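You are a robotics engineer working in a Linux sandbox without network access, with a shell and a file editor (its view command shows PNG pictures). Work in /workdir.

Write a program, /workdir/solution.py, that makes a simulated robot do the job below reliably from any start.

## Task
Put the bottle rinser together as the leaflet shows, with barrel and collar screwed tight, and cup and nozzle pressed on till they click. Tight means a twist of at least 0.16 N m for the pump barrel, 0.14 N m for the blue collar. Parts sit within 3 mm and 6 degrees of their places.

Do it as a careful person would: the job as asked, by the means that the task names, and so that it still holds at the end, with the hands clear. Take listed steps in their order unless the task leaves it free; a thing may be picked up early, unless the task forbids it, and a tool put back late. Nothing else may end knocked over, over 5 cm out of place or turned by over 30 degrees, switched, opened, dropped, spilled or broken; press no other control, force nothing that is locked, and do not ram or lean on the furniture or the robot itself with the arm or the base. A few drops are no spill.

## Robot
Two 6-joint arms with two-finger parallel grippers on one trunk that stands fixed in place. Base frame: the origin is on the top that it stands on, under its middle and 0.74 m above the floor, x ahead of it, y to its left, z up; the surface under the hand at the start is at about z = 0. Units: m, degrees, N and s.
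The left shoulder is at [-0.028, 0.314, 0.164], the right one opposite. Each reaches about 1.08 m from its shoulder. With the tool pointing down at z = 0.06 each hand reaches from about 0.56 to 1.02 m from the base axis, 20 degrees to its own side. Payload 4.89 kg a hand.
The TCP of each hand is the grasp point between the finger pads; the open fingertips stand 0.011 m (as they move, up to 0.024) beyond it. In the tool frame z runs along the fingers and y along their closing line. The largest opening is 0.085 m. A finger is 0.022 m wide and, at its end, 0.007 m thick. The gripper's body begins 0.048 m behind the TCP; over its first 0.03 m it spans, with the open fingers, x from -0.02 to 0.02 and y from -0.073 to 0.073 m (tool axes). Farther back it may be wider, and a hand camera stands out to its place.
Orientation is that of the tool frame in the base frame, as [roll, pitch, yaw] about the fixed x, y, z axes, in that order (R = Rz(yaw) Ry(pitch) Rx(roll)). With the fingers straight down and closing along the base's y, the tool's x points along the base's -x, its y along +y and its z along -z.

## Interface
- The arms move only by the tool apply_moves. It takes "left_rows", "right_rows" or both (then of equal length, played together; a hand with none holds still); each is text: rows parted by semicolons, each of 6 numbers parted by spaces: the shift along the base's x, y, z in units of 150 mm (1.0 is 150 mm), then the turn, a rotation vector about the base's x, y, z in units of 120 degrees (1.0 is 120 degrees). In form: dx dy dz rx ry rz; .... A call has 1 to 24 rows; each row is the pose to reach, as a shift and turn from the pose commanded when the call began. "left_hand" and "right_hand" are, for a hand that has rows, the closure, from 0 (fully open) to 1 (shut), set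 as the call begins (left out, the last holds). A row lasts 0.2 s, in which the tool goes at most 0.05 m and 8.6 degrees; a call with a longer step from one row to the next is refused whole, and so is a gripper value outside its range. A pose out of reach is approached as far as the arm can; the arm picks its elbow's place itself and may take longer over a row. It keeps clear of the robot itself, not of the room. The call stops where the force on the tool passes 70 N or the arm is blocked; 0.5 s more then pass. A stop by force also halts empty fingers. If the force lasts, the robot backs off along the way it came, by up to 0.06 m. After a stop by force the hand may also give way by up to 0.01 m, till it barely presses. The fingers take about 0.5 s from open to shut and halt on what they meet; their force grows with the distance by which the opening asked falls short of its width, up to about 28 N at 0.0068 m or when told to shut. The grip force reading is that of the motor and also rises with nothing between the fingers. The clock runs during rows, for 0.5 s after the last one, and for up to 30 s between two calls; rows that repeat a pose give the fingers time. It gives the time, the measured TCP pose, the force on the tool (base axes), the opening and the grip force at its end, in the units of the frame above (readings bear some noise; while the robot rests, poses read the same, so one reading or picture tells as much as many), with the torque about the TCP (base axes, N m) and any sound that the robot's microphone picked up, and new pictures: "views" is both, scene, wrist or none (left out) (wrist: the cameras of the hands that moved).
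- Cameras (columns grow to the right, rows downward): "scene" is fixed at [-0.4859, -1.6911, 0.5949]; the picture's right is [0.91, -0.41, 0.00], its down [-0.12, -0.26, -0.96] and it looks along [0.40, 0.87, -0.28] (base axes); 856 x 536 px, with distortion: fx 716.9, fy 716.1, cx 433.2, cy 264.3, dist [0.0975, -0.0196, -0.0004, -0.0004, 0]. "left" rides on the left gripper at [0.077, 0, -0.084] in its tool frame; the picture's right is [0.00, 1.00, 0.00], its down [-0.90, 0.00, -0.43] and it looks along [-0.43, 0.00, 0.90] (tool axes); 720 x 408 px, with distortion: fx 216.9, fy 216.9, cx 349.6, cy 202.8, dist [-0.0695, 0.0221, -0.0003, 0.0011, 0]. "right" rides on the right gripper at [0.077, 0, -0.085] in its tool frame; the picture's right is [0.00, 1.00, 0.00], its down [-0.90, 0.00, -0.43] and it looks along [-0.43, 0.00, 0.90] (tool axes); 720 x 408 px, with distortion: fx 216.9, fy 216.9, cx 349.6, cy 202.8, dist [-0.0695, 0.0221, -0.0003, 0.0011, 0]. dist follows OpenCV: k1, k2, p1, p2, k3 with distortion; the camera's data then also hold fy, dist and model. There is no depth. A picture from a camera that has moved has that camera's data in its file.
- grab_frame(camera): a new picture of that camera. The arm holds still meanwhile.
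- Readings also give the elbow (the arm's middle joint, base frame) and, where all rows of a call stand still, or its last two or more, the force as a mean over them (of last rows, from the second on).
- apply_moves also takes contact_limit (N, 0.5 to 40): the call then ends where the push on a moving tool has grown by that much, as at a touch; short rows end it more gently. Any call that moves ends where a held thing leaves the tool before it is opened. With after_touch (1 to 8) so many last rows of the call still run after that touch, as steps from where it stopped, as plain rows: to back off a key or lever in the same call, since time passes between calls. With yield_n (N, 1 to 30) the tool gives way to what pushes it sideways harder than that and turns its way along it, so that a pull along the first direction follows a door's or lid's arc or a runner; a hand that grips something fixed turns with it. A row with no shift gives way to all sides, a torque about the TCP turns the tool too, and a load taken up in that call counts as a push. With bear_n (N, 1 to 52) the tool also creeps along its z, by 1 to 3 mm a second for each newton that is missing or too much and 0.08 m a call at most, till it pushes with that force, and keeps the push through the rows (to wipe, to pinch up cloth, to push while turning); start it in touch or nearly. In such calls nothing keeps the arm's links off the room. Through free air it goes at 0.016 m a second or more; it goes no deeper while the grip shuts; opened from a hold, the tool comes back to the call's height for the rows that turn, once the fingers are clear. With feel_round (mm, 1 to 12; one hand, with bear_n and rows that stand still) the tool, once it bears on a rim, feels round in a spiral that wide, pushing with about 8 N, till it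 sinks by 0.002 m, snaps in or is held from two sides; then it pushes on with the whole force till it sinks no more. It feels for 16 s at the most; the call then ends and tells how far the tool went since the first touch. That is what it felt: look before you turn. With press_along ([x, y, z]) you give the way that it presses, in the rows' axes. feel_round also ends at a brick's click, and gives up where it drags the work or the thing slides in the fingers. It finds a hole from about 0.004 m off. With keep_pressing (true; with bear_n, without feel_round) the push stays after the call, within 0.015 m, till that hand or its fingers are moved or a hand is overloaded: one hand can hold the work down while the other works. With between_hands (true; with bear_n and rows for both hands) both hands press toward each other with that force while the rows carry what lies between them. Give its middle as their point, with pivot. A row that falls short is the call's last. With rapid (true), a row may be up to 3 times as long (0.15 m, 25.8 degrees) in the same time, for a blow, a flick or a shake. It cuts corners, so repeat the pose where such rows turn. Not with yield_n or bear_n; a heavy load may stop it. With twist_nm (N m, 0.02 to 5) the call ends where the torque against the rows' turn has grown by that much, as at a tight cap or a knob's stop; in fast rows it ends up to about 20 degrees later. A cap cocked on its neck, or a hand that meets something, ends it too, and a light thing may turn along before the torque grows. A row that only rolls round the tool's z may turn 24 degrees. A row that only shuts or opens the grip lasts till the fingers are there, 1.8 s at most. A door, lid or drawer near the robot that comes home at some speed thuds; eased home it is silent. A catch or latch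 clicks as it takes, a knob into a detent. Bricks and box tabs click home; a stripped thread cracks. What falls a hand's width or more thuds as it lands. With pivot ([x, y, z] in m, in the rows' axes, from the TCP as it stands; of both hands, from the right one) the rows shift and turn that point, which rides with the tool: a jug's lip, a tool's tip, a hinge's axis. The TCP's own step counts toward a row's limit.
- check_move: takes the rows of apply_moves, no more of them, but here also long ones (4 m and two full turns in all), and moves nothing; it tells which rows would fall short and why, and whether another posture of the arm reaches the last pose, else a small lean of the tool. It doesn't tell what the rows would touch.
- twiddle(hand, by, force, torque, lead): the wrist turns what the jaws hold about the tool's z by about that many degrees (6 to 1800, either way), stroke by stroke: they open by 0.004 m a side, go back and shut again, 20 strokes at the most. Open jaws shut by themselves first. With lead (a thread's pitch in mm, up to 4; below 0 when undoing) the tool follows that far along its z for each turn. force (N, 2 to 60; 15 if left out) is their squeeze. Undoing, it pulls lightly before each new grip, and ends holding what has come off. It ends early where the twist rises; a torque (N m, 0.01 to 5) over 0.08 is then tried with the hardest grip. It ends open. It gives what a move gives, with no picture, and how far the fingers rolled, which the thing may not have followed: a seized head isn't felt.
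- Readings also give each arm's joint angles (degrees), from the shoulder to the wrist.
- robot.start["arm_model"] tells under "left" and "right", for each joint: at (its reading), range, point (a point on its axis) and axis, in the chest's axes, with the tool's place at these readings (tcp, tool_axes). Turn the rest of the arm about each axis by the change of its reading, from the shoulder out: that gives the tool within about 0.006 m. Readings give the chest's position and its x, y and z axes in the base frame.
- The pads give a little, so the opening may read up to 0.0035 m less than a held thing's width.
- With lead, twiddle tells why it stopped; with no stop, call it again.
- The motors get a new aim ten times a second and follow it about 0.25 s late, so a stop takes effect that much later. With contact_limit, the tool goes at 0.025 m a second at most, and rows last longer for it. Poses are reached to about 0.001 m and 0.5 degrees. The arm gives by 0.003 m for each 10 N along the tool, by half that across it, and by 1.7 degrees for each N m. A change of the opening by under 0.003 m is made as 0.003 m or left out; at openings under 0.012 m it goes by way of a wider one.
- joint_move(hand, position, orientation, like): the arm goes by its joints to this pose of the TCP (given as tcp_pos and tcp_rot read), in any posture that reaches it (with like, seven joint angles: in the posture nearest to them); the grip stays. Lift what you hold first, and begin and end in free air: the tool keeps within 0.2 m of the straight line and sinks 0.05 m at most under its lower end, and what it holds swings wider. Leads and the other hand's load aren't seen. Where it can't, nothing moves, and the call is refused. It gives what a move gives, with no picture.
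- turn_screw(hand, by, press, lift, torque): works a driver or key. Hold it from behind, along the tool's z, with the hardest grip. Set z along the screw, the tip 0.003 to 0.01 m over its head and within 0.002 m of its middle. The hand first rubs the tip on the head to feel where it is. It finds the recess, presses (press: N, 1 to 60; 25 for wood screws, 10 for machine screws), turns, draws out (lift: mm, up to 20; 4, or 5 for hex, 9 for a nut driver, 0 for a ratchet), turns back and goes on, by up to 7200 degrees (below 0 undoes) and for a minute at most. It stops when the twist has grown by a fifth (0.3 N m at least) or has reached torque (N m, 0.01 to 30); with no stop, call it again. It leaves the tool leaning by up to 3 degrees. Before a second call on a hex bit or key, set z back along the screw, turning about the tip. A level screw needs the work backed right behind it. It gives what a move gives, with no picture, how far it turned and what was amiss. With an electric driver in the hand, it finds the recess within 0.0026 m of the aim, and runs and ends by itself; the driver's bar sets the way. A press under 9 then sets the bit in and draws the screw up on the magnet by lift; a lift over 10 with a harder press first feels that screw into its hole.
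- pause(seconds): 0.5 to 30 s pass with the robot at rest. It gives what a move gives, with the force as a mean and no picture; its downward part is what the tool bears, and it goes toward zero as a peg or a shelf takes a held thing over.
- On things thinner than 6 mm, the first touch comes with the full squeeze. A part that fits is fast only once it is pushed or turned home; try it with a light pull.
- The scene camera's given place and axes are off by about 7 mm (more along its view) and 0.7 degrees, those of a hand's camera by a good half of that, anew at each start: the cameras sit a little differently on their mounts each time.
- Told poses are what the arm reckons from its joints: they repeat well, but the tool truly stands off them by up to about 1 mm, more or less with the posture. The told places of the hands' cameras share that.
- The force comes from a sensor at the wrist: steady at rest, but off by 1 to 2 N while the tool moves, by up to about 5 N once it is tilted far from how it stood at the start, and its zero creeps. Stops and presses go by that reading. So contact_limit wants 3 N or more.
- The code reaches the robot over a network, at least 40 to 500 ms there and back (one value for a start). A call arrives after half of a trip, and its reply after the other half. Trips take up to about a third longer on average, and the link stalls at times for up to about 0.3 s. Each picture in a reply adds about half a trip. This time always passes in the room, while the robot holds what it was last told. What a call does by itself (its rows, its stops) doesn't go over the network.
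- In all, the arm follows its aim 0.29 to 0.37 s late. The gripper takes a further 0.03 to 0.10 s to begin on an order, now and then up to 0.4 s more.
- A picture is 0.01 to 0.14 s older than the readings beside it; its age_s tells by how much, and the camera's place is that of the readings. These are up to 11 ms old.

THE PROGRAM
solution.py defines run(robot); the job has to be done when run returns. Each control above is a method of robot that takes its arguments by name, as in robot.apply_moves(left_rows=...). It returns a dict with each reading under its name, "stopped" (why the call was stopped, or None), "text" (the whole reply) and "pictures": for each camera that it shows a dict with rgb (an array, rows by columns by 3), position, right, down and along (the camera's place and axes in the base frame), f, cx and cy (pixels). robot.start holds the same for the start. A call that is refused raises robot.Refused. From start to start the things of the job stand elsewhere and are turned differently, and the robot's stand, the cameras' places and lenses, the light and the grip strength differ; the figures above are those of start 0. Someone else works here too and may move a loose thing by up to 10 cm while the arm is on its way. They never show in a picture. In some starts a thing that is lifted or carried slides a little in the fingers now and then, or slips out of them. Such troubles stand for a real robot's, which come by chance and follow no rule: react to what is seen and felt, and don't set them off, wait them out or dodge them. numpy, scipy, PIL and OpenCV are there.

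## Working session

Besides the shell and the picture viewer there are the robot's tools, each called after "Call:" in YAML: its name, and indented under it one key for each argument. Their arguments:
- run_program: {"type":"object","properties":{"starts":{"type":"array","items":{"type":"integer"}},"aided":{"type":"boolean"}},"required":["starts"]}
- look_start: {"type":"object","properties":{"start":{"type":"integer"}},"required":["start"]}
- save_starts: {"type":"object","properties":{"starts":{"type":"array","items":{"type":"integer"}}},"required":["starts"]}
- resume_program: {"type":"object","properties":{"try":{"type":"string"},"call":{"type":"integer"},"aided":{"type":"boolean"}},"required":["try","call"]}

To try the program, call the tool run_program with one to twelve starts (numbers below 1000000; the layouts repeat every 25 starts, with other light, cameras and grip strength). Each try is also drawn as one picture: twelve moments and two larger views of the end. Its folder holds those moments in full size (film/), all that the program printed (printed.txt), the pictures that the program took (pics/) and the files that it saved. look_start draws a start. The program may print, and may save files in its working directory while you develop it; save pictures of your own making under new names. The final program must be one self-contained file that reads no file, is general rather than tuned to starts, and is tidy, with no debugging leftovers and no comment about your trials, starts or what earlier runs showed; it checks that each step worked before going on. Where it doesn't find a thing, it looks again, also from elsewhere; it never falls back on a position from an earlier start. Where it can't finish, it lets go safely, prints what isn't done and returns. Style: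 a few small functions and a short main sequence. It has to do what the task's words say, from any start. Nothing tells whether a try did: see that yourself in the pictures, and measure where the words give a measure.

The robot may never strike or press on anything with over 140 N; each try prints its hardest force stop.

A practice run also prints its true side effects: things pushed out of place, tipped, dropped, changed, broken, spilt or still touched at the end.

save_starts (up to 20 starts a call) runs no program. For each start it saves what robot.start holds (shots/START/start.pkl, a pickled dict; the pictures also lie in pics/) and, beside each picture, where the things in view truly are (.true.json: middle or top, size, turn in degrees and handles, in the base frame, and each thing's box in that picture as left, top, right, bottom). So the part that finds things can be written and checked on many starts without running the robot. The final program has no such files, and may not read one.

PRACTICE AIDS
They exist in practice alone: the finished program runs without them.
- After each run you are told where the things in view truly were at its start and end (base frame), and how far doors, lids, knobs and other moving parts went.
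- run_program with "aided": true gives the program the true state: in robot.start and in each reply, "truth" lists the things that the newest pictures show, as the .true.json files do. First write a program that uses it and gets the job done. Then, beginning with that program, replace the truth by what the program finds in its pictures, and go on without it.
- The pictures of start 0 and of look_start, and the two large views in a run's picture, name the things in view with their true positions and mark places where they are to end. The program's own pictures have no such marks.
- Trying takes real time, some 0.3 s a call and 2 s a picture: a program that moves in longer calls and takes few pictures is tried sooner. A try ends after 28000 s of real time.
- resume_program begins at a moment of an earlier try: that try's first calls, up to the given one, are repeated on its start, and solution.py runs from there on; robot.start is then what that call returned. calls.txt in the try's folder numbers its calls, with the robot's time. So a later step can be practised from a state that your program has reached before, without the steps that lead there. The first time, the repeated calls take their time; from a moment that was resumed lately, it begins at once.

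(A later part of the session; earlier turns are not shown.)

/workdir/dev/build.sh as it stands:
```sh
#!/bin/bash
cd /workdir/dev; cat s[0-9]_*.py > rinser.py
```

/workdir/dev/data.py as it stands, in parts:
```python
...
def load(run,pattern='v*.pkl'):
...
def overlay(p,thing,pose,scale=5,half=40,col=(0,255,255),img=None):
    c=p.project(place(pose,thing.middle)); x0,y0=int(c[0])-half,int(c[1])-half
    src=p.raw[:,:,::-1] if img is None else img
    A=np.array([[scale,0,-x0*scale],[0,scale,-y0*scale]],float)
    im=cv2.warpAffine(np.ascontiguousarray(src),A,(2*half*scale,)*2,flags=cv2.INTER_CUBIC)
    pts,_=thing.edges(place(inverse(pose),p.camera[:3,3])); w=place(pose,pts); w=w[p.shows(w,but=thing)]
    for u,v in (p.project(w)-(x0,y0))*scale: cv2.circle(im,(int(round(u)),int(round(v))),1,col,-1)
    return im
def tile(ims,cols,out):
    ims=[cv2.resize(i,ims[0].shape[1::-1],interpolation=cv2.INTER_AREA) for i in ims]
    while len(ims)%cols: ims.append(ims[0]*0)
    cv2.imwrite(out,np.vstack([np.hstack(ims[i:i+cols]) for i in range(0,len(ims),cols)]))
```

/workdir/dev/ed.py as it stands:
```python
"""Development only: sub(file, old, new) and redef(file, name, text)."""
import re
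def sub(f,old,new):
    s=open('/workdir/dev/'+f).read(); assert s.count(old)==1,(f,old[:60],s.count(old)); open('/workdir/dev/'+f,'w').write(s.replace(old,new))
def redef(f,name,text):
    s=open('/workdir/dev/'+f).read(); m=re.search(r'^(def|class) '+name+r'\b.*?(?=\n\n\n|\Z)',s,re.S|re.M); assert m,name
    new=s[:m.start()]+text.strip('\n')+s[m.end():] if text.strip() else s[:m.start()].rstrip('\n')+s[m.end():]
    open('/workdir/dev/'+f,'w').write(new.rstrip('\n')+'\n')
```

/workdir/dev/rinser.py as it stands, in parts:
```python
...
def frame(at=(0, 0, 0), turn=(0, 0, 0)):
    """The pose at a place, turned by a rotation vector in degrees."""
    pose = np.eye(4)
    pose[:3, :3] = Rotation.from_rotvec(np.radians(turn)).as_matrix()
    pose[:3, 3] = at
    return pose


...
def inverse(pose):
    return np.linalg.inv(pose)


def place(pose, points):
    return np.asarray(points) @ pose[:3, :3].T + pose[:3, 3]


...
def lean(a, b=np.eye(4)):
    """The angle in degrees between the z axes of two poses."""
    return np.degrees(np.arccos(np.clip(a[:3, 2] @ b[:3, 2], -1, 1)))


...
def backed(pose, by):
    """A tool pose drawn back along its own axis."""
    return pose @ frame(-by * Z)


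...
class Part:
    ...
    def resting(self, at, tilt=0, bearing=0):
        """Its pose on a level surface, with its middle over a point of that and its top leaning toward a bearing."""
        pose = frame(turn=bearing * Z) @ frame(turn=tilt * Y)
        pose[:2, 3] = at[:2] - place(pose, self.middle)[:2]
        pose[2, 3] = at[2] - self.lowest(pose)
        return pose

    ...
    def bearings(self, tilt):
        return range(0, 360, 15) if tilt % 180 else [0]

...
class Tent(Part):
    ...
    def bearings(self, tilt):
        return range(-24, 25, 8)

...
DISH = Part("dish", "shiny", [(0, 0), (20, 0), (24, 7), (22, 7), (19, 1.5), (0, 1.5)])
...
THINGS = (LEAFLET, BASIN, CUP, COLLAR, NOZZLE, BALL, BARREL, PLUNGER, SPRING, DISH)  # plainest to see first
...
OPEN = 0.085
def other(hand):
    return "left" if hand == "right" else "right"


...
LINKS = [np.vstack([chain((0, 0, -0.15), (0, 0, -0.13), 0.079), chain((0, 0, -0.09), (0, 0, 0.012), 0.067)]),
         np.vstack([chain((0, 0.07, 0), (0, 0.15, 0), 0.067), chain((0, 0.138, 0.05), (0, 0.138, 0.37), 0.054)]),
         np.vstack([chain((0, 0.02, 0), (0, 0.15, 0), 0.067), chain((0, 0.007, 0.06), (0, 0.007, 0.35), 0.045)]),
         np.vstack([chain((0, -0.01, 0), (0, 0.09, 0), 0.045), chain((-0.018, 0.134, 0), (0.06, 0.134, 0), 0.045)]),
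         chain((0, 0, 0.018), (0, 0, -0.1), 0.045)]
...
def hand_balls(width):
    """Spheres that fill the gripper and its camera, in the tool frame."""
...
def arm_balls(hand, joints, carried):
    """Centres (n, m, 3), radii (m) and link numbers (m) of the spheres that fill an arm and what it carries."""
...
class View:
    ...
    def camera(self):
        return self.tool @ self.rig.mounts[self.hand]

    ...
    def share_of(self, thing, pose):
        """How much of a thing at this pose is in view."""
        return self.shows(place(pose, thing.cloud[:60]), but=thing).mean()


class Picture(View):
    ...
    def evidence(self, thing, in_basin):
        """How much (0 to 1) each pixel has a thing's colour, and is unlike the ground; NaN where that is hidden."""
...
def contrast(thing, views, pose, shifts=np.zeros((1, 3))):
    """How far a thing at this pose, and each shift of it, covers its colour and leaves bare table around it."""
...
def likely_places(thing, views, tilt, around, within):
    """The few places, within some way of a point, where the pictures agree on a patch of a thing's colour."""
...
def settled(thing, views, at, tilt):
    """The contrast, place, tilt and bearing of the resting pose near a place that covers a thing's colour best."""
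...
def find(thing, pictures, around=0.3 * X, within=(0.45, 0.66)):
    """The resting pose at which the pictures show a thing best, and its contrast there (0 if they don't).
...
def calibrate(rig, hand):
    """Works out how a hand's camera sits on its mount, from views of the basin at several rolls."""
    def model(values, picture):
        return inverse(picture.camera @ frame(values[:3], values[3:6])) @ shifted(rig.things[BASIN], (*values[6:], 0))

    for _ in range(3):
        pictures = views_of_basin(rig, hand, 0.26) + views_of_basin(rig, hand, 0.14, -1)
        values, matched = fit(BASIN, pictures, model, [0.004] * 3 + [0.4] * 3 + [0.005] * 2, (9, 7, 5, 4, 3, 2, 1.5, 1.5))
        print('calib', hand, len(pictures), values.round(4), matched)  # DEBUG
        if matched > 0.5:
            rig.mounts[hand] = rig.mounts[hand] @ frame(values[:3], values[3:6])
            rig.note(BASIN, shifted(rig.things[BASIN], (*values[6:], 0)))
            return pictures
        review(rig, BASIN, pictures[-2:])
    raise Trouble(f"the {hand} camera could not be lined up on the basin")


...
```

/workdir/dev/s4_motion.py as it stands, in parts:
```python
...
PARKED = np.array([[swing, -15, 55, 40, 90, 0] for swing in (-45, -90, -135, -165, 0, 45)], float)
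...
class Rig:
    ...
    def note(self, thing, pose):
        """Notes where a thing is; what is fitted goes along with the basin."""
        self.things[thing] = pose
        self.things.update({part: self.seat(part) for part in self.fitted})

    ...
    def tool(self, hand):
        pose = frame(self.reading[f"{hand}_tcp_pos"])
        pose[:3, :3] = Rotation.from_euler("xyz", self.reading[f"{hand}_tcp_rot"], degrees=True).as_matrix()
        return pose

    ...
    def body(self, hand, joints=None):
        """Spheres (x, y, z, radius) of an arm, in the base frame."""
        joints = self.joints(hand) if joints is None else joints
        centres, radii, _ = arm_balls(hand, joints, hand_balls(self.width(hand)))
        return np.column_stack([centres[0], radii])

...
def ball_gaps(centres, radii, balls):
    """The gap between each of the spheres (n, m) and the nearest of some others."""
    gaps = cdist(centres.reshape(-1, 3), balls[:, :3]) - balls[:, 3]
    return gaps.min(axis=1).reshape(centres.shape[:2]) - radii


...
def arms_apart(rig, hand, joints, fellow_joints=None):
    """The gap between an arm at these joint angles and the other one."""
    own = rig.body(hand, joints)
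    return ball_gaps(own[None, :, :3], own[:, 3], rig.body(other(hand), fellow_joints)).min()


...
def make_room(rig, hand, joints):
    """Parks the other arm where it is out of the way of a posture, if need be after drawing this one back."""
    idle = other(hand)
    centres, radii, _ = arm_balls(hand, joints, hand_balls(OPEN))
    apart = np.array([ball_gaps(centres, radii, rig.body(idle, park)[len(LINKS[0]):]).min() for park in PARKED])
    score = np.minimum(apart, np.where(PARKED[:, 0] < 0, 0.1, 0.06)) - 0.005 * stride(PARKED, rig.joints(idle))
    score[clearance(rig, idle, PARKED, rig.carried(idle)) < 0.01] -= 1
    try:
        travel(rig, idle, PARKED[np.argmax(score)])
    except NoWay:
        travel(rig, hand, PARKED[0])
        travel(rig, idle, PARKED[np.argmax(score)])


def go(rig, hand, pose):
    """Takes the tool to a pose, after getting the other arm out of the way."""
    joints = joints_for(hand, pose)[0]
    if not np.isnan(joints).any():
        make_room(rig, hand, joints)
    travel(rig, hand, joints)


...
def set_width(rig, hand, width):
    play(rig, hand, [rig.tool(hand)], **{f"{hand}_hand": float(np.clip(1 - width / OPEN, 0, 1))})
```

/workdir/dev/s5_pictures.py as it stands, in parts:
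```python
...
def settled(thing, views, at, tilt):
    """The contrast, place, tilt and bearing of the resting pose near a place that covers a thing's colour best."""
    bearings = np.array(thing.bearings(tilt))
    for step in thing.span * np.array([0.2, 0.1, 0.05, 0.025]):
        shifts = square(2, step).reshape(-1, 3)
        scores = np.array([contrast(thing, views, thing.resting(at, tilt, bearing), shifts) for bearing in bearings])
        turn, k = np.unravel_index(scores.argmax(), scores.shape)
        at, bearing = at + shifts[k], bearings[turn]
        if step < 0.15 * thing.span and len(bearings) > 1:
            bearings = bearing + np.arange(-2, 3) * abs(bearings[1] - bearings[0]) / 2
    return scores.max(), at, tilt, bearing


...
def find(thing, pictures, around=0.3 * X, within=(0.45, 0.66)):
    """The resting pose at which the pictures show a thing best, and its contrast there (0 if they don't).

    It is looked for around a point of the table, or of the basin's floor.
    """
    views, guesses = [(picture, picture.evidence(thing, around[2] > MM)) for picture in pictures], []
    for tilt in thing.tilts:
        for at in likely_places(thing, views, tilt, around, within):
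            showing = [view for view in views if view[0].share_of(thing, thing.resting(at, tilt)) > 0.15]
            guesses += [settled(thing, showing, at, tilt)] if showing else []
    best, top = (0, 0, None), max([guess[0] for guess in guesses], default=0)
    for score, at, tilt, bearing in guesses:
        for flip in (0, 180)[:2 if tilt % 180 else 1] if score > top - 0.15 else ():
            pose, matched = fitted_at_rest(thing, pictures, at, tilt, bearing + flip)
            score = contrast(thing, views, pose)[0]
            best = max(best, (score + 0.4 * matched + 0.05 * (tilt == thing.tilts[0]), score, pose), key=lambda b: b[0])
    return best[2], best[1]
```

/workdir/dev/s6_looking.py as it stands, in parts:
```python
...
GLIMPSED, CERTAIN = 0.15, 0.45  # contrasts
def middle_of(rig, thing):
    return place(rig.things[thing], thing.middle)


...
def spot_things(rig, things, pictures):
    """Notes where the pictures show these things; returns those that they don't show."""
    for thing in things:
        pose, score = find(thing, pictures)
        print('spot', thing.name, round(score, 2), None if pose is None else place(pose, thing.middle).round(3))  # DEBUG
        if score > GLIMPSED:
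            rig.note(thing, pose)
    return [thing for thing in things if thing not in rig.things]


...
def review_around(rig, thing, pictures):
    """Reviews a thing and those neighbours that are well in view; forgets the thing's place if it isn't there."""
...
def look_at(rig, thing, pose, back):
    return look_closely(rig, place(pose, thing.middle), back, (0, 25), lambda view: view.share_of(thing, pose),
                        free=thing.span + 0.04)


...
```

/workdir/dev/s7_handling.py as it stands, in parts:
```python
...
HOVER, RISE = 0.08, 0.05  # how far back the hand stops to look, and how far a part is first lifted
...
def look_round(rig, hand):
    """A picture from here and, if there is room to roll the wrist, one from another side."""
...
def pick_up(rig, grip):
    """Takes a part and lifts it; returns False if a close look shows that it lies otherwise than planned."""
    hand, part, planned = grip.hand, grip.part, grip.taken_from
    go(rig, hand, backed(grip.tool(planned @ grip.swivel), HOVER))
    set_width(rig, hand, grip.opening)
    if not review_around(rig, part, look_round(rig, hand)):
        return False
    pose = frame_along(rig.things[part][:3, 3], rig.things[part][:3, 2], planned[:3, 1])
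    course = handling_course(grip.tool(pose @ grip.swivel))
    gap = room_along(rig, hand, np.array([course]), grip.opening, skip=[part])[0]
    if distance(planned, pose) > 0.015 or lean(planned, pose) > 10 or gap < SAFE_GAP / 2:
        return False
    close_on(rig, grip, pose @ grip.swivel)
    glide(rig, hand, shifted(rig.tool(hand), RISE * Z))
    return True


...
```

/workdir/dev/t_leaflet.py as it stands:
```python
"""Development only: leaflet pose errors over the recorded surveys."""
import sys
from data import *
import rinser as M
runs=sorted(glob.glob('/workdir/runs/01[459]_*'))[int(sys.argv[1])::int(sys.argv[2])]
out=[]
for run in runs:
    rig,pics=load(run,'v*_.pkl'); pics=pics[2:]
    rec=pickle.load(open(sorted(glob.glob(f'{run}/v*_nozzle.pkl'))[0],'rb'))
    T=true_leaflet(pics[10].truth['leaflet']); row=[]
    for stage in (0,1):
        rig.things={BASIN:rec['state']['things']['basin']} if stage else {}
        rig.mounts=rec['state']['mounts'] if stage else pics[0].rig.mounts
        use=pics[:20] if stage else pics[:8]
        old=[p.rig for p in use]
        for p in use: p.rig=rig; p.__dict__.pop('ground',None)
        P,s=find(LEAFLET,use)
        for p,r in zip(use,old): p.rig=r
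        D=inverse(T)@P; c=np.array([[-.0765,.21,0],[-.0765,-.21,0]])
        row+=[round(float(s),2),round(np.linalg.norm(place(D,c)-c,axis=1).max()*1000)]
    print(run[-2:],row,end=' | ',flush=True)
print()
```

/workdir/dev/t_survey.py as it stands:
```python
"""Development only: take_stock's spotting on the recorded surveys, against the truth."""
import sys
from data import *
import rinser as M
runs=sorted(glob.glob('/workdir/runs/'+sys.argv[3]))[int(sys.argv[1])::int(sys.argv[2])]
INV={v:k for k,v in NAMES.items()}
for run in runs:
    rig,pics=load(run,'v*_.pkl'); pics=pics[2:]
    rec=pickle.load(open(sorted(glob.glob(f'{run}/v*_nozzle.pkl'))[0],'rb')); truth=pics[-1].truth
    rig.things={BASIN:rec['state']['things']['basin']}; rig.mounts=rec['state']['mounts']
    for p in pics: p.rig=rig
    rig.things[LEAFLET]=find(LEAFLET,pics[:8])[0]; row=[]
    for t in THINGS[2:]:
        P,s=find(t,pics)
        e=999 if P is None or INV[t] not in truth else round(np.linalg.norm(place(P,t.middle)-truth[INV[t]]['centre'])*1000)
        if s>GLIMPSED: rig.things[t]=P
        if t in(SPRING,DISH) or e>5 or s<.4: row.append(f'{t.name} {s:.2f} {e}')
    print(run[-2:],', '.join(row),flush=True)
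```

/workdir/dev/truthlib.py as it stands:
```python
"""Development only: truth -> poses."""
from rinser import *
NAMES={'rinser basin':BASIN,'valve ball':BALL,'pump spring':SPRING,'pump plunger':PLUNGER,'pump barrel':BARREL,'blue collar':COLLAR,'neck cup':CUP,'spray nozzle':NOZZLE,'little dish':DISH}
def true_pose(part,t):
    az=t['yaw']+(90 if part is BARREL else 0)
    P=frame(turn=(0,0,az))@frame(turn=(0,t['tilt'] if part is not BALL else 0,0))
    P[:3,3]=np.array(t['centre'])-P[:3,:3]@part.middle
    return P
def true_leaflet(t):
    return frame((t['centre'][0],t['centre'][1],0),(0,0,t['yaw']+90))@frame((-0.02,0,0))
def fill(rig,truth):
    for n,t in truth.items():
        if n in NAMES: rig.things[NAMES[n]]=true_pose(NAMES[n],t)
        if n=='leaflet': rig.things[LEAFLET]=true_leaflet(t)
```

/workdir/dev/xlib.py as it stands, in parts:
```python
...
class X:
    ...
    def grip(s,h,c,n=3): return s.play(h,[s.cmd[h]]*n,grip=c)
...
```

```bash
cd /workdir/dev; export OMP_NUM_THREADS=1; cat > /tmp/p62.py <<'E'
import sys; sys.path.insert(0,'/workdir/dev')
from data import *
run='/workdir/runs/014_start62'
rig,pics=load(run,'v*_.pkl'); pics=pics[2:]
rec=pickle.load(open(sorted(glob.glob(f'{run}/v*_nozzle.pkl'))[0],'rb')); truth=pics[-1].truth
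rig.things={BASIN:rec['state']['things']['basin']}; rig.mounts=rec['state']['mounts']
for p in pics: p.rig=rig
rig.things[LEAFLET]=find(LEAFLET,pics[:8])[0]
for t in THINGS[2:7]: rig.things[t]=find(t,pics)[0]
P,s=find(PLUNGER,pics); T=true_pose(PLUNGER,truth['pump plunger'])
views=[(p,p.evidence(PLUNGER,False)) for p in pics]
print(place(P,PLUNGER.middle),lean(P),s,T[:3,3],contrast(PLUNGER,views,T))
for tilt in PLUNGER.tilts: print(likely_places(PLUNGER,views,tilt,.3*X,(.45,.66)).round(2).tolist())
ims=[]
for pose in (P,T):
  for p,e in views:
    if p.share_of(PLUNGER,pose)>.3:
        im=np.where(np.isnan(e[...,:1]),(0,0,120),np.dstack([e[...,1],e[...,0],e[...,0]])*255).astype(np.uint8)
        ims+=[overlay(p,PLUNGER,pose,2,50),overlay(p,PLUNGER,pose,2,50,img=im)]
tile(ims[:32],8,'/tmp/a.png')
E
python /tmp/p62.py
```

```text
[ 0.51428663 -0.29462026  0.00889369] 98.00000000000001 0.37493138277839133 [0.205 0.197 0.   ] [0.70703724]
[[0.53, -0.29, 0.0], [0.6, -0.27, 0.0], [0.75, -0.48, 0.0], [0.7, -0.36, 0.0]]
[[0.54, -0.3, 0.0], [0.66, -0.28, 0.0], [0.75, -0.48, 0.0], [0.71, -0.37, 0.0]]
```

View /tmp/a.png

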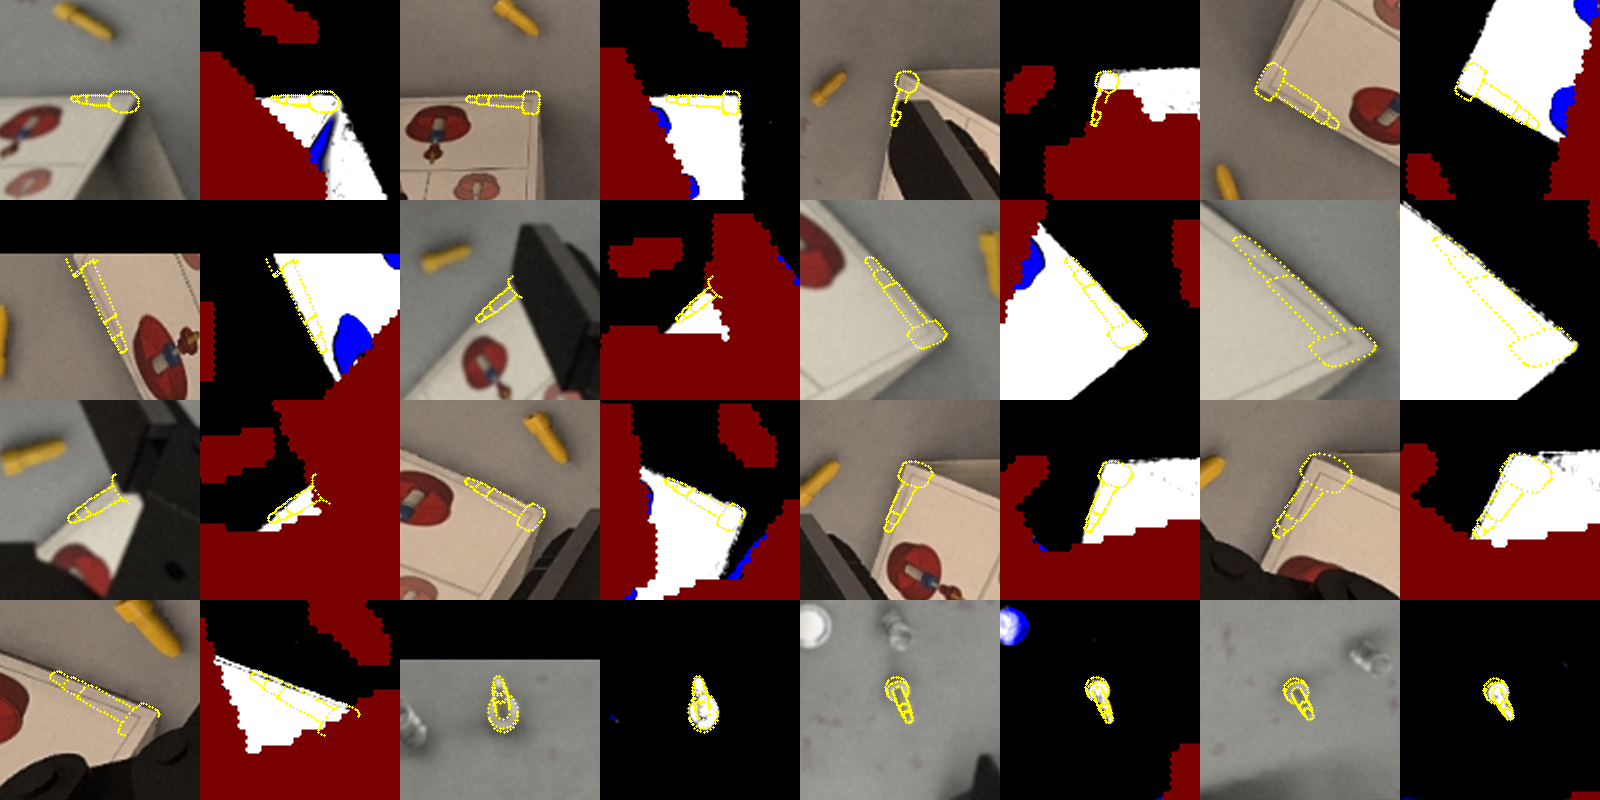

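```bash
cd /workdir/dev; export OMP_NUM_THREADS=1; cat > /tmp/lf3.py <<'E'
import sys; sys.path.insert(0,'/workdir/dev')
from data import *
for run in sys.argv[1:]:
    rig,pics=load(run,'v*_.pkl'); pics=pics[2:]
    rec=pickle.load(open(sorted(glob.glob(f'/workdir/runs/{run}/v*_nozzle.pkl'))[0],'rb'))
    T=true_leaflet(pics[10].truth['leaflet']); pics=pics[:8]
    rig.things={BASIN:rec['state']['things']['basin']}; rig.mounts=rec['state']['mounts']
    for p in pics: p.rig=rig
    views=[(p,p.evidence(LEAFLET,False)) for p in pics]
    print(run,contrast(LEAFLET,views,T),T[:2,3],find(LEAFLET,pics))
    for at in likely_places(LEAFLET,views,0,.3*X,(.45,.66)):
        showing = [view for view in views if view[0].share_of(LEAFLET, LEAFLET.resting(at, 0)) > 0.15]
        print('  ',at.round(3),len(showing),settled(LEAFLET,showing,at,0))
    for x in np.arange(.45,.8,.04): print(round(x,2),' '.join(f'{contrast(LEAFLET,views,frame((x,y,0)))[0]:5.2f}' for y in np.arange(-.66,-.2,.04)))
E
python /tmp/lf3.py 014_start62
```

```text
014_start62 [0.47575467] [ 0.59000305 -0.46034905] (array([[ 0.95166727, -0.30713092,  0.        ,  0.5998469 ],
       [ 0.30713092,  0.95166727,  0.        , -0.56712385],
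       [ 0.        ,  0.        ,  1.        ,  0.        ],
       [ 0.        ,  0.        ,  0.        ,  1.        ]]), np.float64(0.25734012979453436))
   [ 0.76 -0.6   0.  ] 5 (np.float64(0.2562013989550125), array([ 0.59551216, -0.5657317 ,  0.        ]), 0, np.float64(18.0))
   [0.28 0.66 0.  ] 4 (np.float64(-0.00046816711720443216), array([0.23887804, 0.6257317 , 0.        ]), 0, np.float64(0.0))
   [ 0.22 -0.66  0.  ] 3 (np.float64(-0.041702407015905774), array([ 0.22685366, -0.61202438,  0.        ]), 0, np.float64(-2.0))
0.45 -0.19 -0.21 -0.18 -0.08 -0.11 -0.06 -0.04 -0.03 -0.03 -0.04 -0.10 -0.09
0.49 -0.12 -0.10 -0.05 -0.04 -0.01  0.07  0.08  0.06  0.02 -0.04 -0.08 -0.09
0.53 -0.06  0.01  0.03  0.08  0.12  0.25  0.22  0.17  0.08  0.01 -0.03 -0.12
0.57  0.09  0.12  0.15  0.19  0.29  0.37  0.29  0.19  0.13  0.03 -0.04 -0.14
0.61  0.02  0.02  0.09  0.16  0.23  0.27  0.13  0.10  0.00 -0.04 -0.15 -0.18
0.65 -0.25 -0.21 -0.12 -0.05 -0.02 -0.06 -0.10 -0.13 -0.18 -0.23 -0.28 -0.32
0.69 -0.21 -0.16 -0.12 -0.09 -0.13 -0.14 -0.15 -0.18 -0.22 -0.26 -0.33 -0.36
0.73 -0.21 -0.17 -0.17 -0.20 -0.21 -0.20 -0.24 -0.23 -0.28 -0.31 -0.37 -0.40
0.77 -0.26 -0.26 -0.28 -0.33 -0.31 -0.28 -0.32 -0.33 -0.35 -0.34 -0.39 -0.42
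```

```bash
cd /workdir/dev; export OMP_NUM_THREADS=1; python - <<'E'
from ed import *
sub('s5_pictures.py','''        scores = np.array([contrast(thing, views, thing.resting(at, tilt, bearing), shifts) for bearing in bearings])
        turn, k = np.unravel_index(scores.argmax(), scores.shape)
        at, bearing = at + shifts[k], bearings[turn]
''','''        for _ in range(3):
            scores = np.array([contrast(thing, views, thing.resting(at, tilt, bearing), shifts) for bearing in bearings])
            turn, k = np.unravel_index(scores.argmax(), scores.shape)
            at, bearing = at + shifts[k], bearings[turn]
            if np.abs(shifts[k]).max() < 1.5 * step:
                break
''')
E
./build.sh; sed -i 's/use=pics\[:20\] if stage else pics\[:8\]/use=pics[:8]/' t_leaflet.py; (python t_leaflet.py 0 2 > /tmp/l0 & python t_leaflet.py 1 2 > /tmp/l1; wait); cat /tmp/l0 /tmp/l1
```

```text
51 [0.49, 3, 0.49, 4] | 55 [0.54, 3, 0.55, 3] | 62 [0.44, 13, 0.48, 2] | 50 [0.64, 2, 0.65, 3] | 53 [0.52, 6, 0.55, 1] | 57 [0.57, 6, 0.59, 6] | 59 [0.51, 9, 0.55, 4] | 63 [0.57, 6, 0.59, 4] | 66 [0.45, 6, 0.5, 3] | 68 [0.45, 2, 0.47, 3] | 70 [0.56, 6, 0.57, 3] | 72 [0.55, 7, 0.56, 1] | 74 [0.51, 10, 0.54, 2] | 76 [0.48, 7, 0.51, 2] | 78 [0.54, 3, 0.54, 2] | 
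54 [0.49, 2, 0.5, 2] | 60 [0.58, 2, 0.59, 3] | 64 [0.45, 8, 0.48, 2] | 52 [0.57, 10, 0.59, 1] | 56 [0.44, 2, 0.45, 3] | 58 [0.44, 7, 0.47, 5] | 61 [0.47, 13, 0.51, 3] | 65 [0.44, 10, 0.5, 1] | 67 [0.6, 5, 0.62, 2] | 69 [0.42, 5, 0.43, 1] | 71 [0.55, 7, 0.57, 1] | 73 [0.56, 6, 0.6, 1] | 75 [0.58, 5, 0.62, 4] | 77 [0.55, 9, 0.59, 1] | 79 [0.47, 6, 0.52, 5] | 
```

```bash
cd /workdir/dev; export OMP_NUM_THREADS=1; cat > t_basin.py <<'E'
"""Development only: the basin reviewed as a neighbour, from single pictures."""
import sys
from data import *
runs=sorted(glob.glob('/workdir/runs/01[59]_*'))[int(sys.argv[1])::int(sys.argv[2])]
out=[]
for run in runs:
    rig,pics=load(run)
    for p in pics[22::3]:
        t=p.fresh.get('rinser basin')
        if not t or BASIN not in p.rig.things: continue
        T=true_pose(BASIN,t); share=p.share_of(BASIN,T); d=np.linalg.norm(p.camera[:3,3]-t['centre'])
        if share<.5 or d>.4: continue
        P,s=find(BASIN,[p],np.array([*T[:2,3],0])+(0.002,-0.001,0),0)
        out.append((round(np.linalg.norm((P-T)[:2,3])*1000,1),round(float(s),2),round(float(share),2),round(d,2),len(p.rig.fitted),p.file[14:]))
out.sort(reverse=True); print(len(out),np.median([o[0] for o in out]))
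for o in out[:12]: print(*o)
E
(python t_basin.py 0 2 > /tmp/l0 & python t_basin.py 1 2 > /tmp/l1; wait); cat /tmp/l0 /tmp/l1
```

```text
140 0.7
24.9 0.29 0.5 0.34 0 019_start76/v032_l_barrel.pkl
18.4 0.5 0.57 0.3 0 019_start74/v026_r_nozzle.pkl
17.3 0.5 0.57 0.26 3 019_start76/v086_l_plunger.pkl
15.6 0.45 0.68 0.29 0 019_start68/v023_r_nozzle.pkl
14.8 0.38 0.87 0.39 0 019_start78/v029_l_collar.pkl
13.4 0.24 0.65 0.35 2 019_start74/v095_l_spring.pkl
13.3 0.38 0.7 0.29 2 019_start74/v098_l_spring.pkl
13.0 0.4 0.52 0.34 0 019_start72/v026_r_nozzle.pkl
12.5 0.53 0.65 0.27 6 015_start59/v071_r_nozzle.pkl
11.0 0.42 0.93 0.32 0 019_start76/v041_l_barrel.pkl
10.3 0.35 0.67 0.35 0 019_start68/v026_r_nozzle.pkl
9.9 0.36 0.6 0.38 1 015_start63/v035_l_ball.pkl
137 1.0
25.1 0.27 0.6 0.38 4 019_start75/v158_l_collar.pkl
24.0 0.29 0.57 0.29 2 019_start75/v128_r_spring.pkl
22.1 0.35 0.55 0.29 2 019_start75/v131_r_spring.pkl
20.8 0.41 0.73 0.32 0 019_start69/v032_r_barrel.pkl
19.7 0.46 0.88 0.31 6 019_start79/v239_l_nozzle.pkl
18.1 0.41 0.57 0.27 5 019_start79/v227_l_cup.pkl
16.1 0.24 1.0 0.37 0 015_start58/v032_r_barrel.pkl
15.6 0.35 0.58 0.26 6 019_start69/v119_l_nozzle.pkl
15.4 0.44 0.75 0.33 0 019_start71/v029_r_barrel.pkl
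15.4 0.21 0.5 0.23 0 019_start73/v026_r_nozzle.pkl
15.0 0.46 0.83 0.29 5 019_start69/v107_r_cup.pkl
14.0 0.53 0.58 0.29 0 015_start58/v029_r_barrel.pkl
```

```bash
cd /workdir/dev; export OMP_NUM_THREADS=1; python - <<'E'
from ed import *
sub('s5_pictures.py','''    best, top = (0, 0, None), max([guess[0] for guess in guesses], default=0)
''','''    best, top = (0, 0, None), max([guess[0] for guess in guesses], default=0)
    if guesses and not np.any(within):
        guesses.append((top, around, 0, 0))
''')
E
./build.sh; (python t_basin.py 0 2 > /tmp/l0 & python t_basin.py 1 2 > /tmp/l1; wait); cat /tmp/l0 /tmp/l1
```

```text
140 0.6
24.9 0.29 0.5 0.34 0 019_start76/v032_l_barrel.pkl
5.7 -0.01 0.62 0.4 0 019_start78/v035_l_barrel.pkl
4.1 0.3 0.67 0.35 0 019_start68/v026_r_nozzle.pkl
3.9 0.22 0.87 0.39 0 019_start78/v029_l_collar.pkl
3.1 0.24 0.92 0.38 0 015_start57/v101_l_barrel.pkl
2.2 0.42 0.62 0.36 0 019_start74/v029_r_nozzle.pkl
2.1 0.33 0.6 0.33 5 019_start78/v095_l_cup.pkl
2.1 0.26 0.6 0.38 1 015_start63/v035_l_ball.pkl
2.0 0.36 0.63 0.35 4 015_start66/v050_l_collar.pkl
1.9 0.34 0.68 0.29 0 019_start68/v023_r_nozzle.pkl
1.6 0.44 0.58 0.31 5 019_start78/v101_l_cup.pkl
1.5 0.07 0.65 0.35 2 019_start74/v095_l_spring.pkl
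137 0.9
25.1 0.27 0.6 0.38 4 019_start75/v158_l_collar.pkl
24.0 0.29 0.57 0.29 2 019_start75/v128_r_spring.pkl
22.1 0.35 0.55 0.29 2 019_start75/v131_r_spring.pkl
16.1 0.24 1.0 0.37 0 015_start58/v032_r_barrel.pkl
15.6 0.35 0.58 0.26 6 019_start69/v119_l_nozzle.pkl
15.4 0.21 0.5 0.23 0 019_start73/v026_r_nozzle.pkl
12.6 0.61 0.8 0.17 0 015_start58/v047_r_barrel.pkl
11.1 0.25 0.67 0.37 3 019_start71/v083_l_plunger.pkl
10.1 -0.11 0.5 0.4 0 015_start58/v035_r_barrel.pkl
3.9 0.42 0.58 0.29 0 015_start58/v029_r_barrel.pkl
3.5 0.11 0.58 0.28 2 019_start79/v152_r_spring.pkl
3.2 0.19 1.0 0.34 0 019_start75/v044_l_plunger.pkl
```

```bash
cd /workdir/dev; export OMP_NUM_THREADS=1; python - <<'E'
from ed import *
sub('s5_pictures.py','''    if guesses and not np.any(within):
        guesses.append((top, around, 0, 0))
''','''    guesses += [(top, around, 0, 0)] if guesses else []
''')
sub('s7_handling.py','''    go(rig, hand, backed(grip.tool(planned @ grip.swivel), HOVER))
    set_width(rig, hand, grip.opening)
    if not review_around(rig, part, look_round(rig, hand)):
        return False
''','''    hover = backed(grip.tool(planned @ grip.swivel), HOVER)
    go(rig, hand, hover)
    set_width(rig, hand, grip.opening)
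    pictures = look_round(rig, hand)
    if max(picture.share_of(part, planned) for picture in pictures) < 0.6:
        pictures += look_at(rig, part, planned, 0.14)
        go(rig, hand, hover)
    if not review_around(rig, part, pictures):
        return False
''')
sub('s6_looking.py','''        if score > GLIMPSED:
            rig.note(thing, pose)
    return''','''        if score > (0 if thing is DISH else GLIMPSED):
            rig.note(thing, pose)
    return''')
sub('s4_motion.py','''    centres, radii, _ = arm_balls(hand, joints, hand_balls(OPEN))
    apart = np.array([ball_gaps(centres, radii, rig.body(idle, park)[len(LINKS[0]):]).min() for park in PARKED])
''','''    apart = np.array([arms_apart(rig, hand, joints, park) for park in PARKED])
''')
sub('s4_motion.py','''    """The gap between an arm at these joint angles and the other one."""
    own = rig.body(hand, joints)
    return ball_gaps(own[None, :, :3], own[:, 3], rig.body(other(hand), fellow_joints)).min()
''','''    """The gap between an arm at these joint angles and the moving links of the other one."""
    own = rig.body(hand, joints)
    return ball_gaps(own[None, :, :3], own[:, 3], rig.body(other(hand), fellow_joints)[len(LINKS[0]):]).min()
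''')
E
./build.sh
cat > /tmp/sh.py <<'E'
import sys; sys.path.insert(0,'/workdir/dev')
from data import *
N={t.name:t for t in THINGS}; out=[]
for run in sorted(glob.glob('/workdir/runs/01[59]_*')):
    rig,pics=load(run)
    for p in pics[22:]:
        part=N.get(p.tag)
        if part in p.rig.things and not p.rig.held and part not in p.rig.fitted:
            m=place(inverse(p.tool),middle_of(p.rig,part))
            if np.hypot(*m[:2])<.025 and .06<m[2]<.115: out.append((round(float(p.share_of(part,p.rig.things[part])),2),p.file[20:]))
out.sort(); print(len(out)); print(out[:40]); print(np.percentile([o[0] for o in out],[5,10,25,50]))
E
python /tmp/sh.py; (python t_basin.py 0 2 > /tmp/l0 & python t_survey.py 0 3 '01[459]_*' > /tmp/l1; wait); cat /tmp/l0 /tmp/l1
```

```text
572
[(0.2, 'art77/v062_l_ball.pkl'), (0.25, 'art74/v111_l_plunger.pkl'), (0.25, 'art74/v114_l_plunger.pkl'), (0.25, 'art74/v117_l_plunger.pkl'), (0.25, 'art74/v126_r_plunger.pkl'), (0.25, 'art74/v135_r_plunger.pkl'), (0.25, 'art74/v138_r_plunger.pkl'), (0.25, 'art74/v141_l_plunger.pkl'), (0.25, 'art74/v144_l_plunger.pkl'), (0.25, 'art77/v080_l_ball.pkl'), (0.27, 'art74/v105_l_plunger.pkl'), (0.27, 'art74/v108_l_plunger.pkl'), (0.27, 'art74/v120_r_plunger.pkl'), (0.27, 'art74/v123_r_plunger.pkl'), (0.27, 'art74/v129_r_plunger.pkl'), (0.27, 'art74/v132_r_plunger.pkl'), (0.27, 'art74/v147_r_plunger.pkl'), (0.28, 'art77/v077_r_ball.pkl'), (0.3, 'art74/v151_r_plunger.pkl'), (0.42, 'art77/v068_r_ball.pkl'), (0.45, 'art77/v074_r_ball.pkl'), (0.58, 'art74/v050_l_barrel.pkl'), (0.67, 'art79/v238_l_nozzle.pkl'), (0.92, 'art70/v075_l_plunger.pkl'), (0.93, 'art79/v237_l_nozzle.pkl'), (0.95, 'art70/v074_l_plunger.pkl'), (0.95, 'art71/v038_r_barrel.pkl'), (0.95, 'art71/v039_r_barrel.pkl'), (0.95, 'art78/v078_l_plunger.pkl'),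 (0.95, 'art78/v079_l_plunger.pkl'), (0.98, 'art71/v082_l_plunger.pkl'), (0.98, 'art75/v048_r_barrel.pkl'), (0.98, 'art77/v040_l_barrel.pkl'), (0.98, 'art78/v091_l_cup.pkl'), (0.98, 'art78/v092_l_cup.pkl'), (1.0, 'art50/v029_r_nozzle.pkl'), (1.0, 'art50/v030_r_nozzle.pkl'), (1.0, 'art50/v031_r_nozzle.pkl'), (1.0, 'art50/v032_r_nozzle.pkl'), (1.0, 'art50/v033_r_nozzle.pkl')]
[0.95 1.   1.   1.  ]
140 0.6
24.9 0.29 0.5 0.34 0 019_start76/v032_l_barrel.pkl
5.7 -0.01 0.62 0.4 0 019_start78/v035_l_barrel.pkl
4.1 0.3 0.67 0.35 0 019_start68/v026_r_nozzle.pkl
3.9 0.22 0.87 0.39 0 019_start78/v029_l_collar.pkl
3.1 0.24 0.92 0.38 0 015_start57/v101_l_barrel.pkl
2.2 0.42 0.62 0.36 0 019_start74/v029_r_nozzle.pkl
2.1 0.33 0.6 0.33 5 019_start78/v095_l_cup.pkl
2.1 0.26 0.6 0.38 1 015_start63/v035_l_ball.pkl
2.0 0.36 0.63 0.35 4 015_start66/v050_l_collar.pkl
1.9 0.34 0.68 0.29 0 019_start68/v023_r_nozzle.pkl
1.6 0.44 0.58 0.31 5 019_start78/v101_l_cup.pkl
1.5 0.07 0.65 0.35 2 019_start74/v095_l_spring.pkl
51 spring 0.64 1, dish 0.20 2
60 spring 0.69 2, dish 0.36 3
50 spring 0.72 1, dish 0.22 1
56 spring 0.63 1, dish 0.15 1
59 spring 0.77 1, dish 0.23 2
65 spring 0.78 2, dish 0.25 1
68 spring 0.45 1, dish 0.13 5
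71 spring 0.82 1, dish 0.29 2
74 spring 0.75 1, dish 0.25 2
77 spring 0.33 1, dish 0.26 7
```

```bash
cd /workdir/dev; export OMP_NUM_THREADS=1; grep -vE "^      " ../runs/019_start68/log.txt | cut -c1-200 | sed -n 16,60p; cat > /tmp/n68.py <<'E'
import sys; sys.path.insert(0,'/workdir/dev')
from data import *
rig,pics=load('019_start68','v*_nozzle.pkl'); ims=[]
for p in pics[:40]:
    t=p.fresh.get('spray nozzle')
    if not t: continue
    print(p.file[-17:],t['centre'],t['yaw'],t['tilt'],p.truth['rinser basin']['centre'])
    P=true_pose(NOZZLE,t); e=p.evidence(NOZZLE,False)
    im=np.where(np.isnan(e[...,:1]),(0,0,120),np.dstack([e[...,1],e[...,0],e[...,0]])*255).astype(np.uint8)
    ims+=[overlay(p,NOZZLE,P,2,50),overlay(p,NOZZLE,P,2,50,img=im)]
tile(ims[:24],8,'/tmp/a.png')
E
python /tmp/n68.py | head -14
```

```text
move nozzle right ['left', 'right'] slant 33 0.038 (array([ 0.435, -0.335,  0.   ]), 0)
review basin 0 0.61 [ 9.4 -5.4  0. ] 0
review nozzle 0 0.84 [ 0.1 -0.5 -0. ] 94
Trying again: the fingers did not close on the nozzle.
move nozzle right ['left', 'right'] slant 33 0.038 (array([ 0.435, -0.335,  0.   ]), 0)
review basin 0 0.5 [ 1.  -1.2 -0. ] 0
review nozzle 0 -0.03 [ -8.  -18.1   0. ] 94
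review nozzle 0.13 -0.1 [-108.    74.3   -0. ] 94
search nozzle 0 0 None
search nozzle 2 0 None
search nozzle 0 0 None
search nozzle 2 0.01 (array([ 0.3  , -0.154,  0.013]), 94)
search nozzle 0 -0.08 (array([ 0.333, -0.274,  0.008]), 94)
search nozzle 2 0.03 (array([ 0.299, -0.156,  0.013]), 94)
search nozzle 0 -0.08 (array([ 0.323, -0.272,  0.008]), 94)
search nozzle 2 0.02 (array([ 0.313, -0.166,  0.013]), 94)
Trying again: the nozzle is nowhere to be seen.
search nozzle 0 0 None
search nozzle 2 0 None
search nozzle 0 0 None
search nozzle 2 0.01 (array([ 0.303, -0.155,  0.013]), 94)
search nozzle 0 0 None
search nozzle 2 0.05 (array([ 0.381, -0.226,  0.013]), 94)
search nozzle 0 0 None
search nozzle 2 0.03 (array([ 0.301, -0.161,  0.013]), 94)
Trying again: the nozzle is nowhere to be seen.
search nozzle 0 0 None
search nozzle 2 0 None
search nozzle 0 0 None
search nozzle 2 -0.0 (array([ 0.308, -0.151,  0.013]), 94)
search nozzle 0 0 None
search nozzle 2 0.03 (array([ 0.299, -0.158,  0.013]), 94)
search nozzle 0 0 None
search nozzle 2 0.02 (array([ 0.3  , -0.153,  0.013]), 94)
Trying again: the nozzle is nowhere to be seen.
search nozzle 0 0 None
search nozzle 2 0 None
search nozzle 0 0 None
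search nozzle 2 0.05 (array([ 0.38 , -0.226,  0.013]), 94)
search nozzle 0 0 None
search nozzle 2 0.03 (array([ 0.299, -0.155,  0.013]), 94)
search nozzle 0 0 None
search nozzle 2 0.03 (array([ 0.389, -0.225,  0.013]), 94)
Trying again: the nozzle is nowhere to be seen.
search nozzle 0 0 None
v023_r_nozzle.pkl [0.425, -0.32, 0.008] -102.0 95 [0.306, -0.159, 0.026]
v024_r_nozzle.pkl [0.425, -0.32, 0.008] -102.0 95 [0.306, -0.159, 0.026]
v025_r_nozzle.pkl [0.347, -0.244, 0.009] 114.0 95 [0.306, -0.159, 0.026]
v026_r_nozzle.pkl [0.347, -0.244, 0.009] 114.0 95 [0.306, -0.159, 0.026]
v027_r_nozzle.pkl [0.347, -0.244, 0.009] 114.0 95 [0.306, -0.159, 0.026]
v028_r_nozzle.pkl [0.347, -0.244, 0.009] 114.0 95 [0.306, -0.159, 0.026]
v029_r_nozzle.pkl [0.347, -0.244, 0.009] 114.0 95 [0.306, -0.159, 0.026]
v030_r_nozzle.pkl [0.347, -0.244, 0.009] 114.0 95 [0.306, -0.159, 0.026]
v031_l_nozzle.pkl [0.347, -0.244, 0.009] 114.0 95 [0.306, -0.159, 0.026]
v032_l_nozzle.pkl [0.347, -0.244, 0.009] 114.0 95 [0.306, -0.159, 0.026]
v033_l_nozzle.pkl [0.347, -0.244, 0.009] 114.0 95 [0.306, -0.159, 0.026]
v034_l_nozzle.pkl [0.347, -0.244, 0.009] 114.0 95 [0.306, -0.159, 0.026]
v035_r_nozzle.pkl [0.347, -0.244, 0.009] 114.0 95 [0.306, -0.159, 0.026]
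v036_r_nozzle.pkl [0.347, -0.244, 0.009] 114.0 95 [0.306, -0.159, 0.026]
```

View /tmp/a.png

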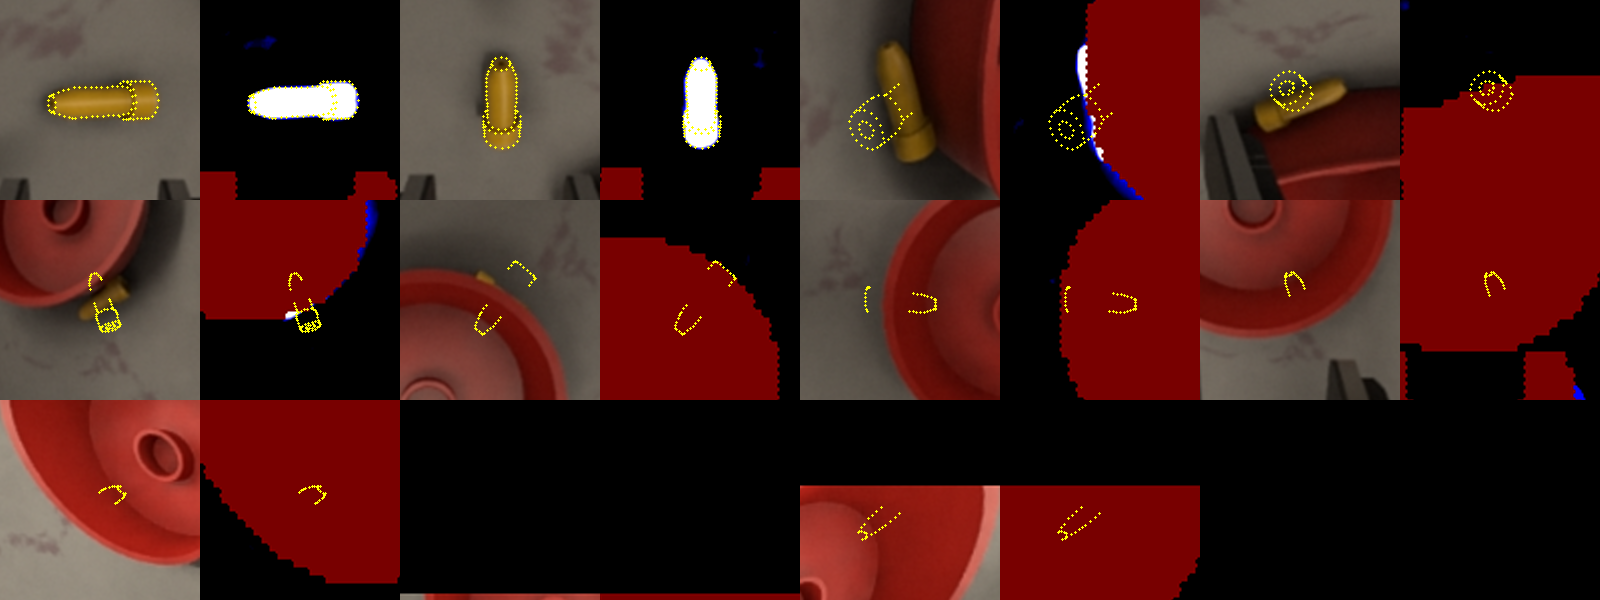

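```bash
cd /workdir/dev; export OMP_NUM_THREADS=1; sed -n 38,56p ../runs/019_start68/log.txt | cut -c1-260; grep -B7 -A6 "did not close" ../runs/019_start69/log.txt | cut -c1-240 | head -40;  grep -B7 -A6 "did not close" ../runs/015_start61/log.txt | cut -c1-240 | head -30; grep -c "did not close" ../runs/01[459]_*/log.txt | grep -v :0
```

```text
move nozzle right ['left', 'right'] slant 33 0.038 (array([ 0.435, -0.335,  0.   ]), 0)
      #62 t=167.2 r {'right_hand': 0.553} pos=[0.4121, -0.38, 0.0962] rot=[-179.9, 33.2, -102.2] F=[0.5, 1.4, 0.6] T=[-0.18, 0.09, -0.05] w=0.0374  
      [v023 #64]
      [v024 #66]
review basin 0 0.61 [ 9.4 -5.4  0. ] 0
review nozzle 0 0.84 [ 0.1 -0.5 -0. ] 94
      #68 t=182.6 r {'contact_limit': 5} pos=[0.422, -0.3377, 0.0288] rot=[179.7, 33.1, -102.3] F=[0.5, 1.1, 0.5] T=[-0.13, 0.09, -0.03] w=0.0374  
      #70 t=185.0 r {'right_hand': 1.0} pos=[0.4221, -0.3377, 0.0289] rot=[-179.7, 33.0, -102.0] F=[0.7, 1.5, 0.3] T=[-0.17, 0.11, -0.03] w=0.0  
      #71 t=186.5 r {'right_hand': 0.553} pos=[0.4221, -0.3377, 0.0289] rot=[-179.7, 33.0, -102.0] F=[0.5, 1.5, 0.6] T=[-0.2, 0.09, -0.05] w=0.0381  
Trying again: the fingers did not close on the nozzle.
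move nozzle right ['left', 'right'] slant 33 0.038 (array([ 0.435, -0.335,  0.   ]), 0)
      #76 t=195.0 r {'right_hand': 0.553} pos=[0.412, -0.3802, 0.096] rot=[180.0, 32.8, -102.6] F=[0.4, 1.6, 0.9] T=[-0.24, 0.08, -0.06] w=0.0381  
      [v025 #78]
      [v026 #80]
review basin 0 0.5 [ 1.  -1.2 -0. ] 0
review nozzle 0 -0.03 [ -8.  -18.1   0. ] 94
review nozzle 0.13 -0.1 [-108.    74.3   -0. ] 94
      [v027 #84]
search nozzle 0 0 None
      [v094 #384]
      [v095 #386]
review cup 0 0.83 [ 1.1 -0.6  0. ] 0
review collar 0 0.82 [-0.4 -0.5  0. ] 0
      #388 t=1119.1 r {'contact_limit': 5} pos=[0.329, -0.1486, 0.033] rot=[-180.0, 0.1, 134.9] F=[-0.1, -0.4, -0.3] T=[0.07, -0.01, 0.01] w=0.0694  
      #390 t=1122.4 r {'right_hand': 1.0} pos=[0.329, -0.1501, 0.0331] rot=[179.6, -0.3, 135.4] F=[-0.2, -0.1, -0.1] T=[0.02, 0.0, 0.01] w=0.0  
      #391 t=1124.0 r {'right_hand': 0.184} pos=[0.329, -0.1501, 0.0331] rot=[179.6, -0.3, 135.4] F=[-0.2, -0.2, -0.2] T=[0.04, 0.0, 0.02] w=0.0691  
Trying again: the fingers did not close on the collar.
move collar right ['left', 'right'] slant 0 0.069 None
      #395 t=1135.9 r {'right_hand': 0.184} pos=[0.329, -0.1491, 0.1129] rot=[-179.9, -0.1, -75.3] F=[0.1, 0.0, -0.1] T=[0.01, 0.0, 0.03] w=0.0691  
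      [v096 #397]
      [v097 #399]
review cup 0 0.88 [-0.2 -0.1  0. ] 0
review collar 0 -0.04 [-15.8 -18.4   0. ] 0
../runs/015_start50/log.txt:7
../runs/019_start68/log.txt:1
../runs/019_start69/log.txt:1
../runs/019_start70/log.txt:2
../runs/019_start78/log.txt:1
```

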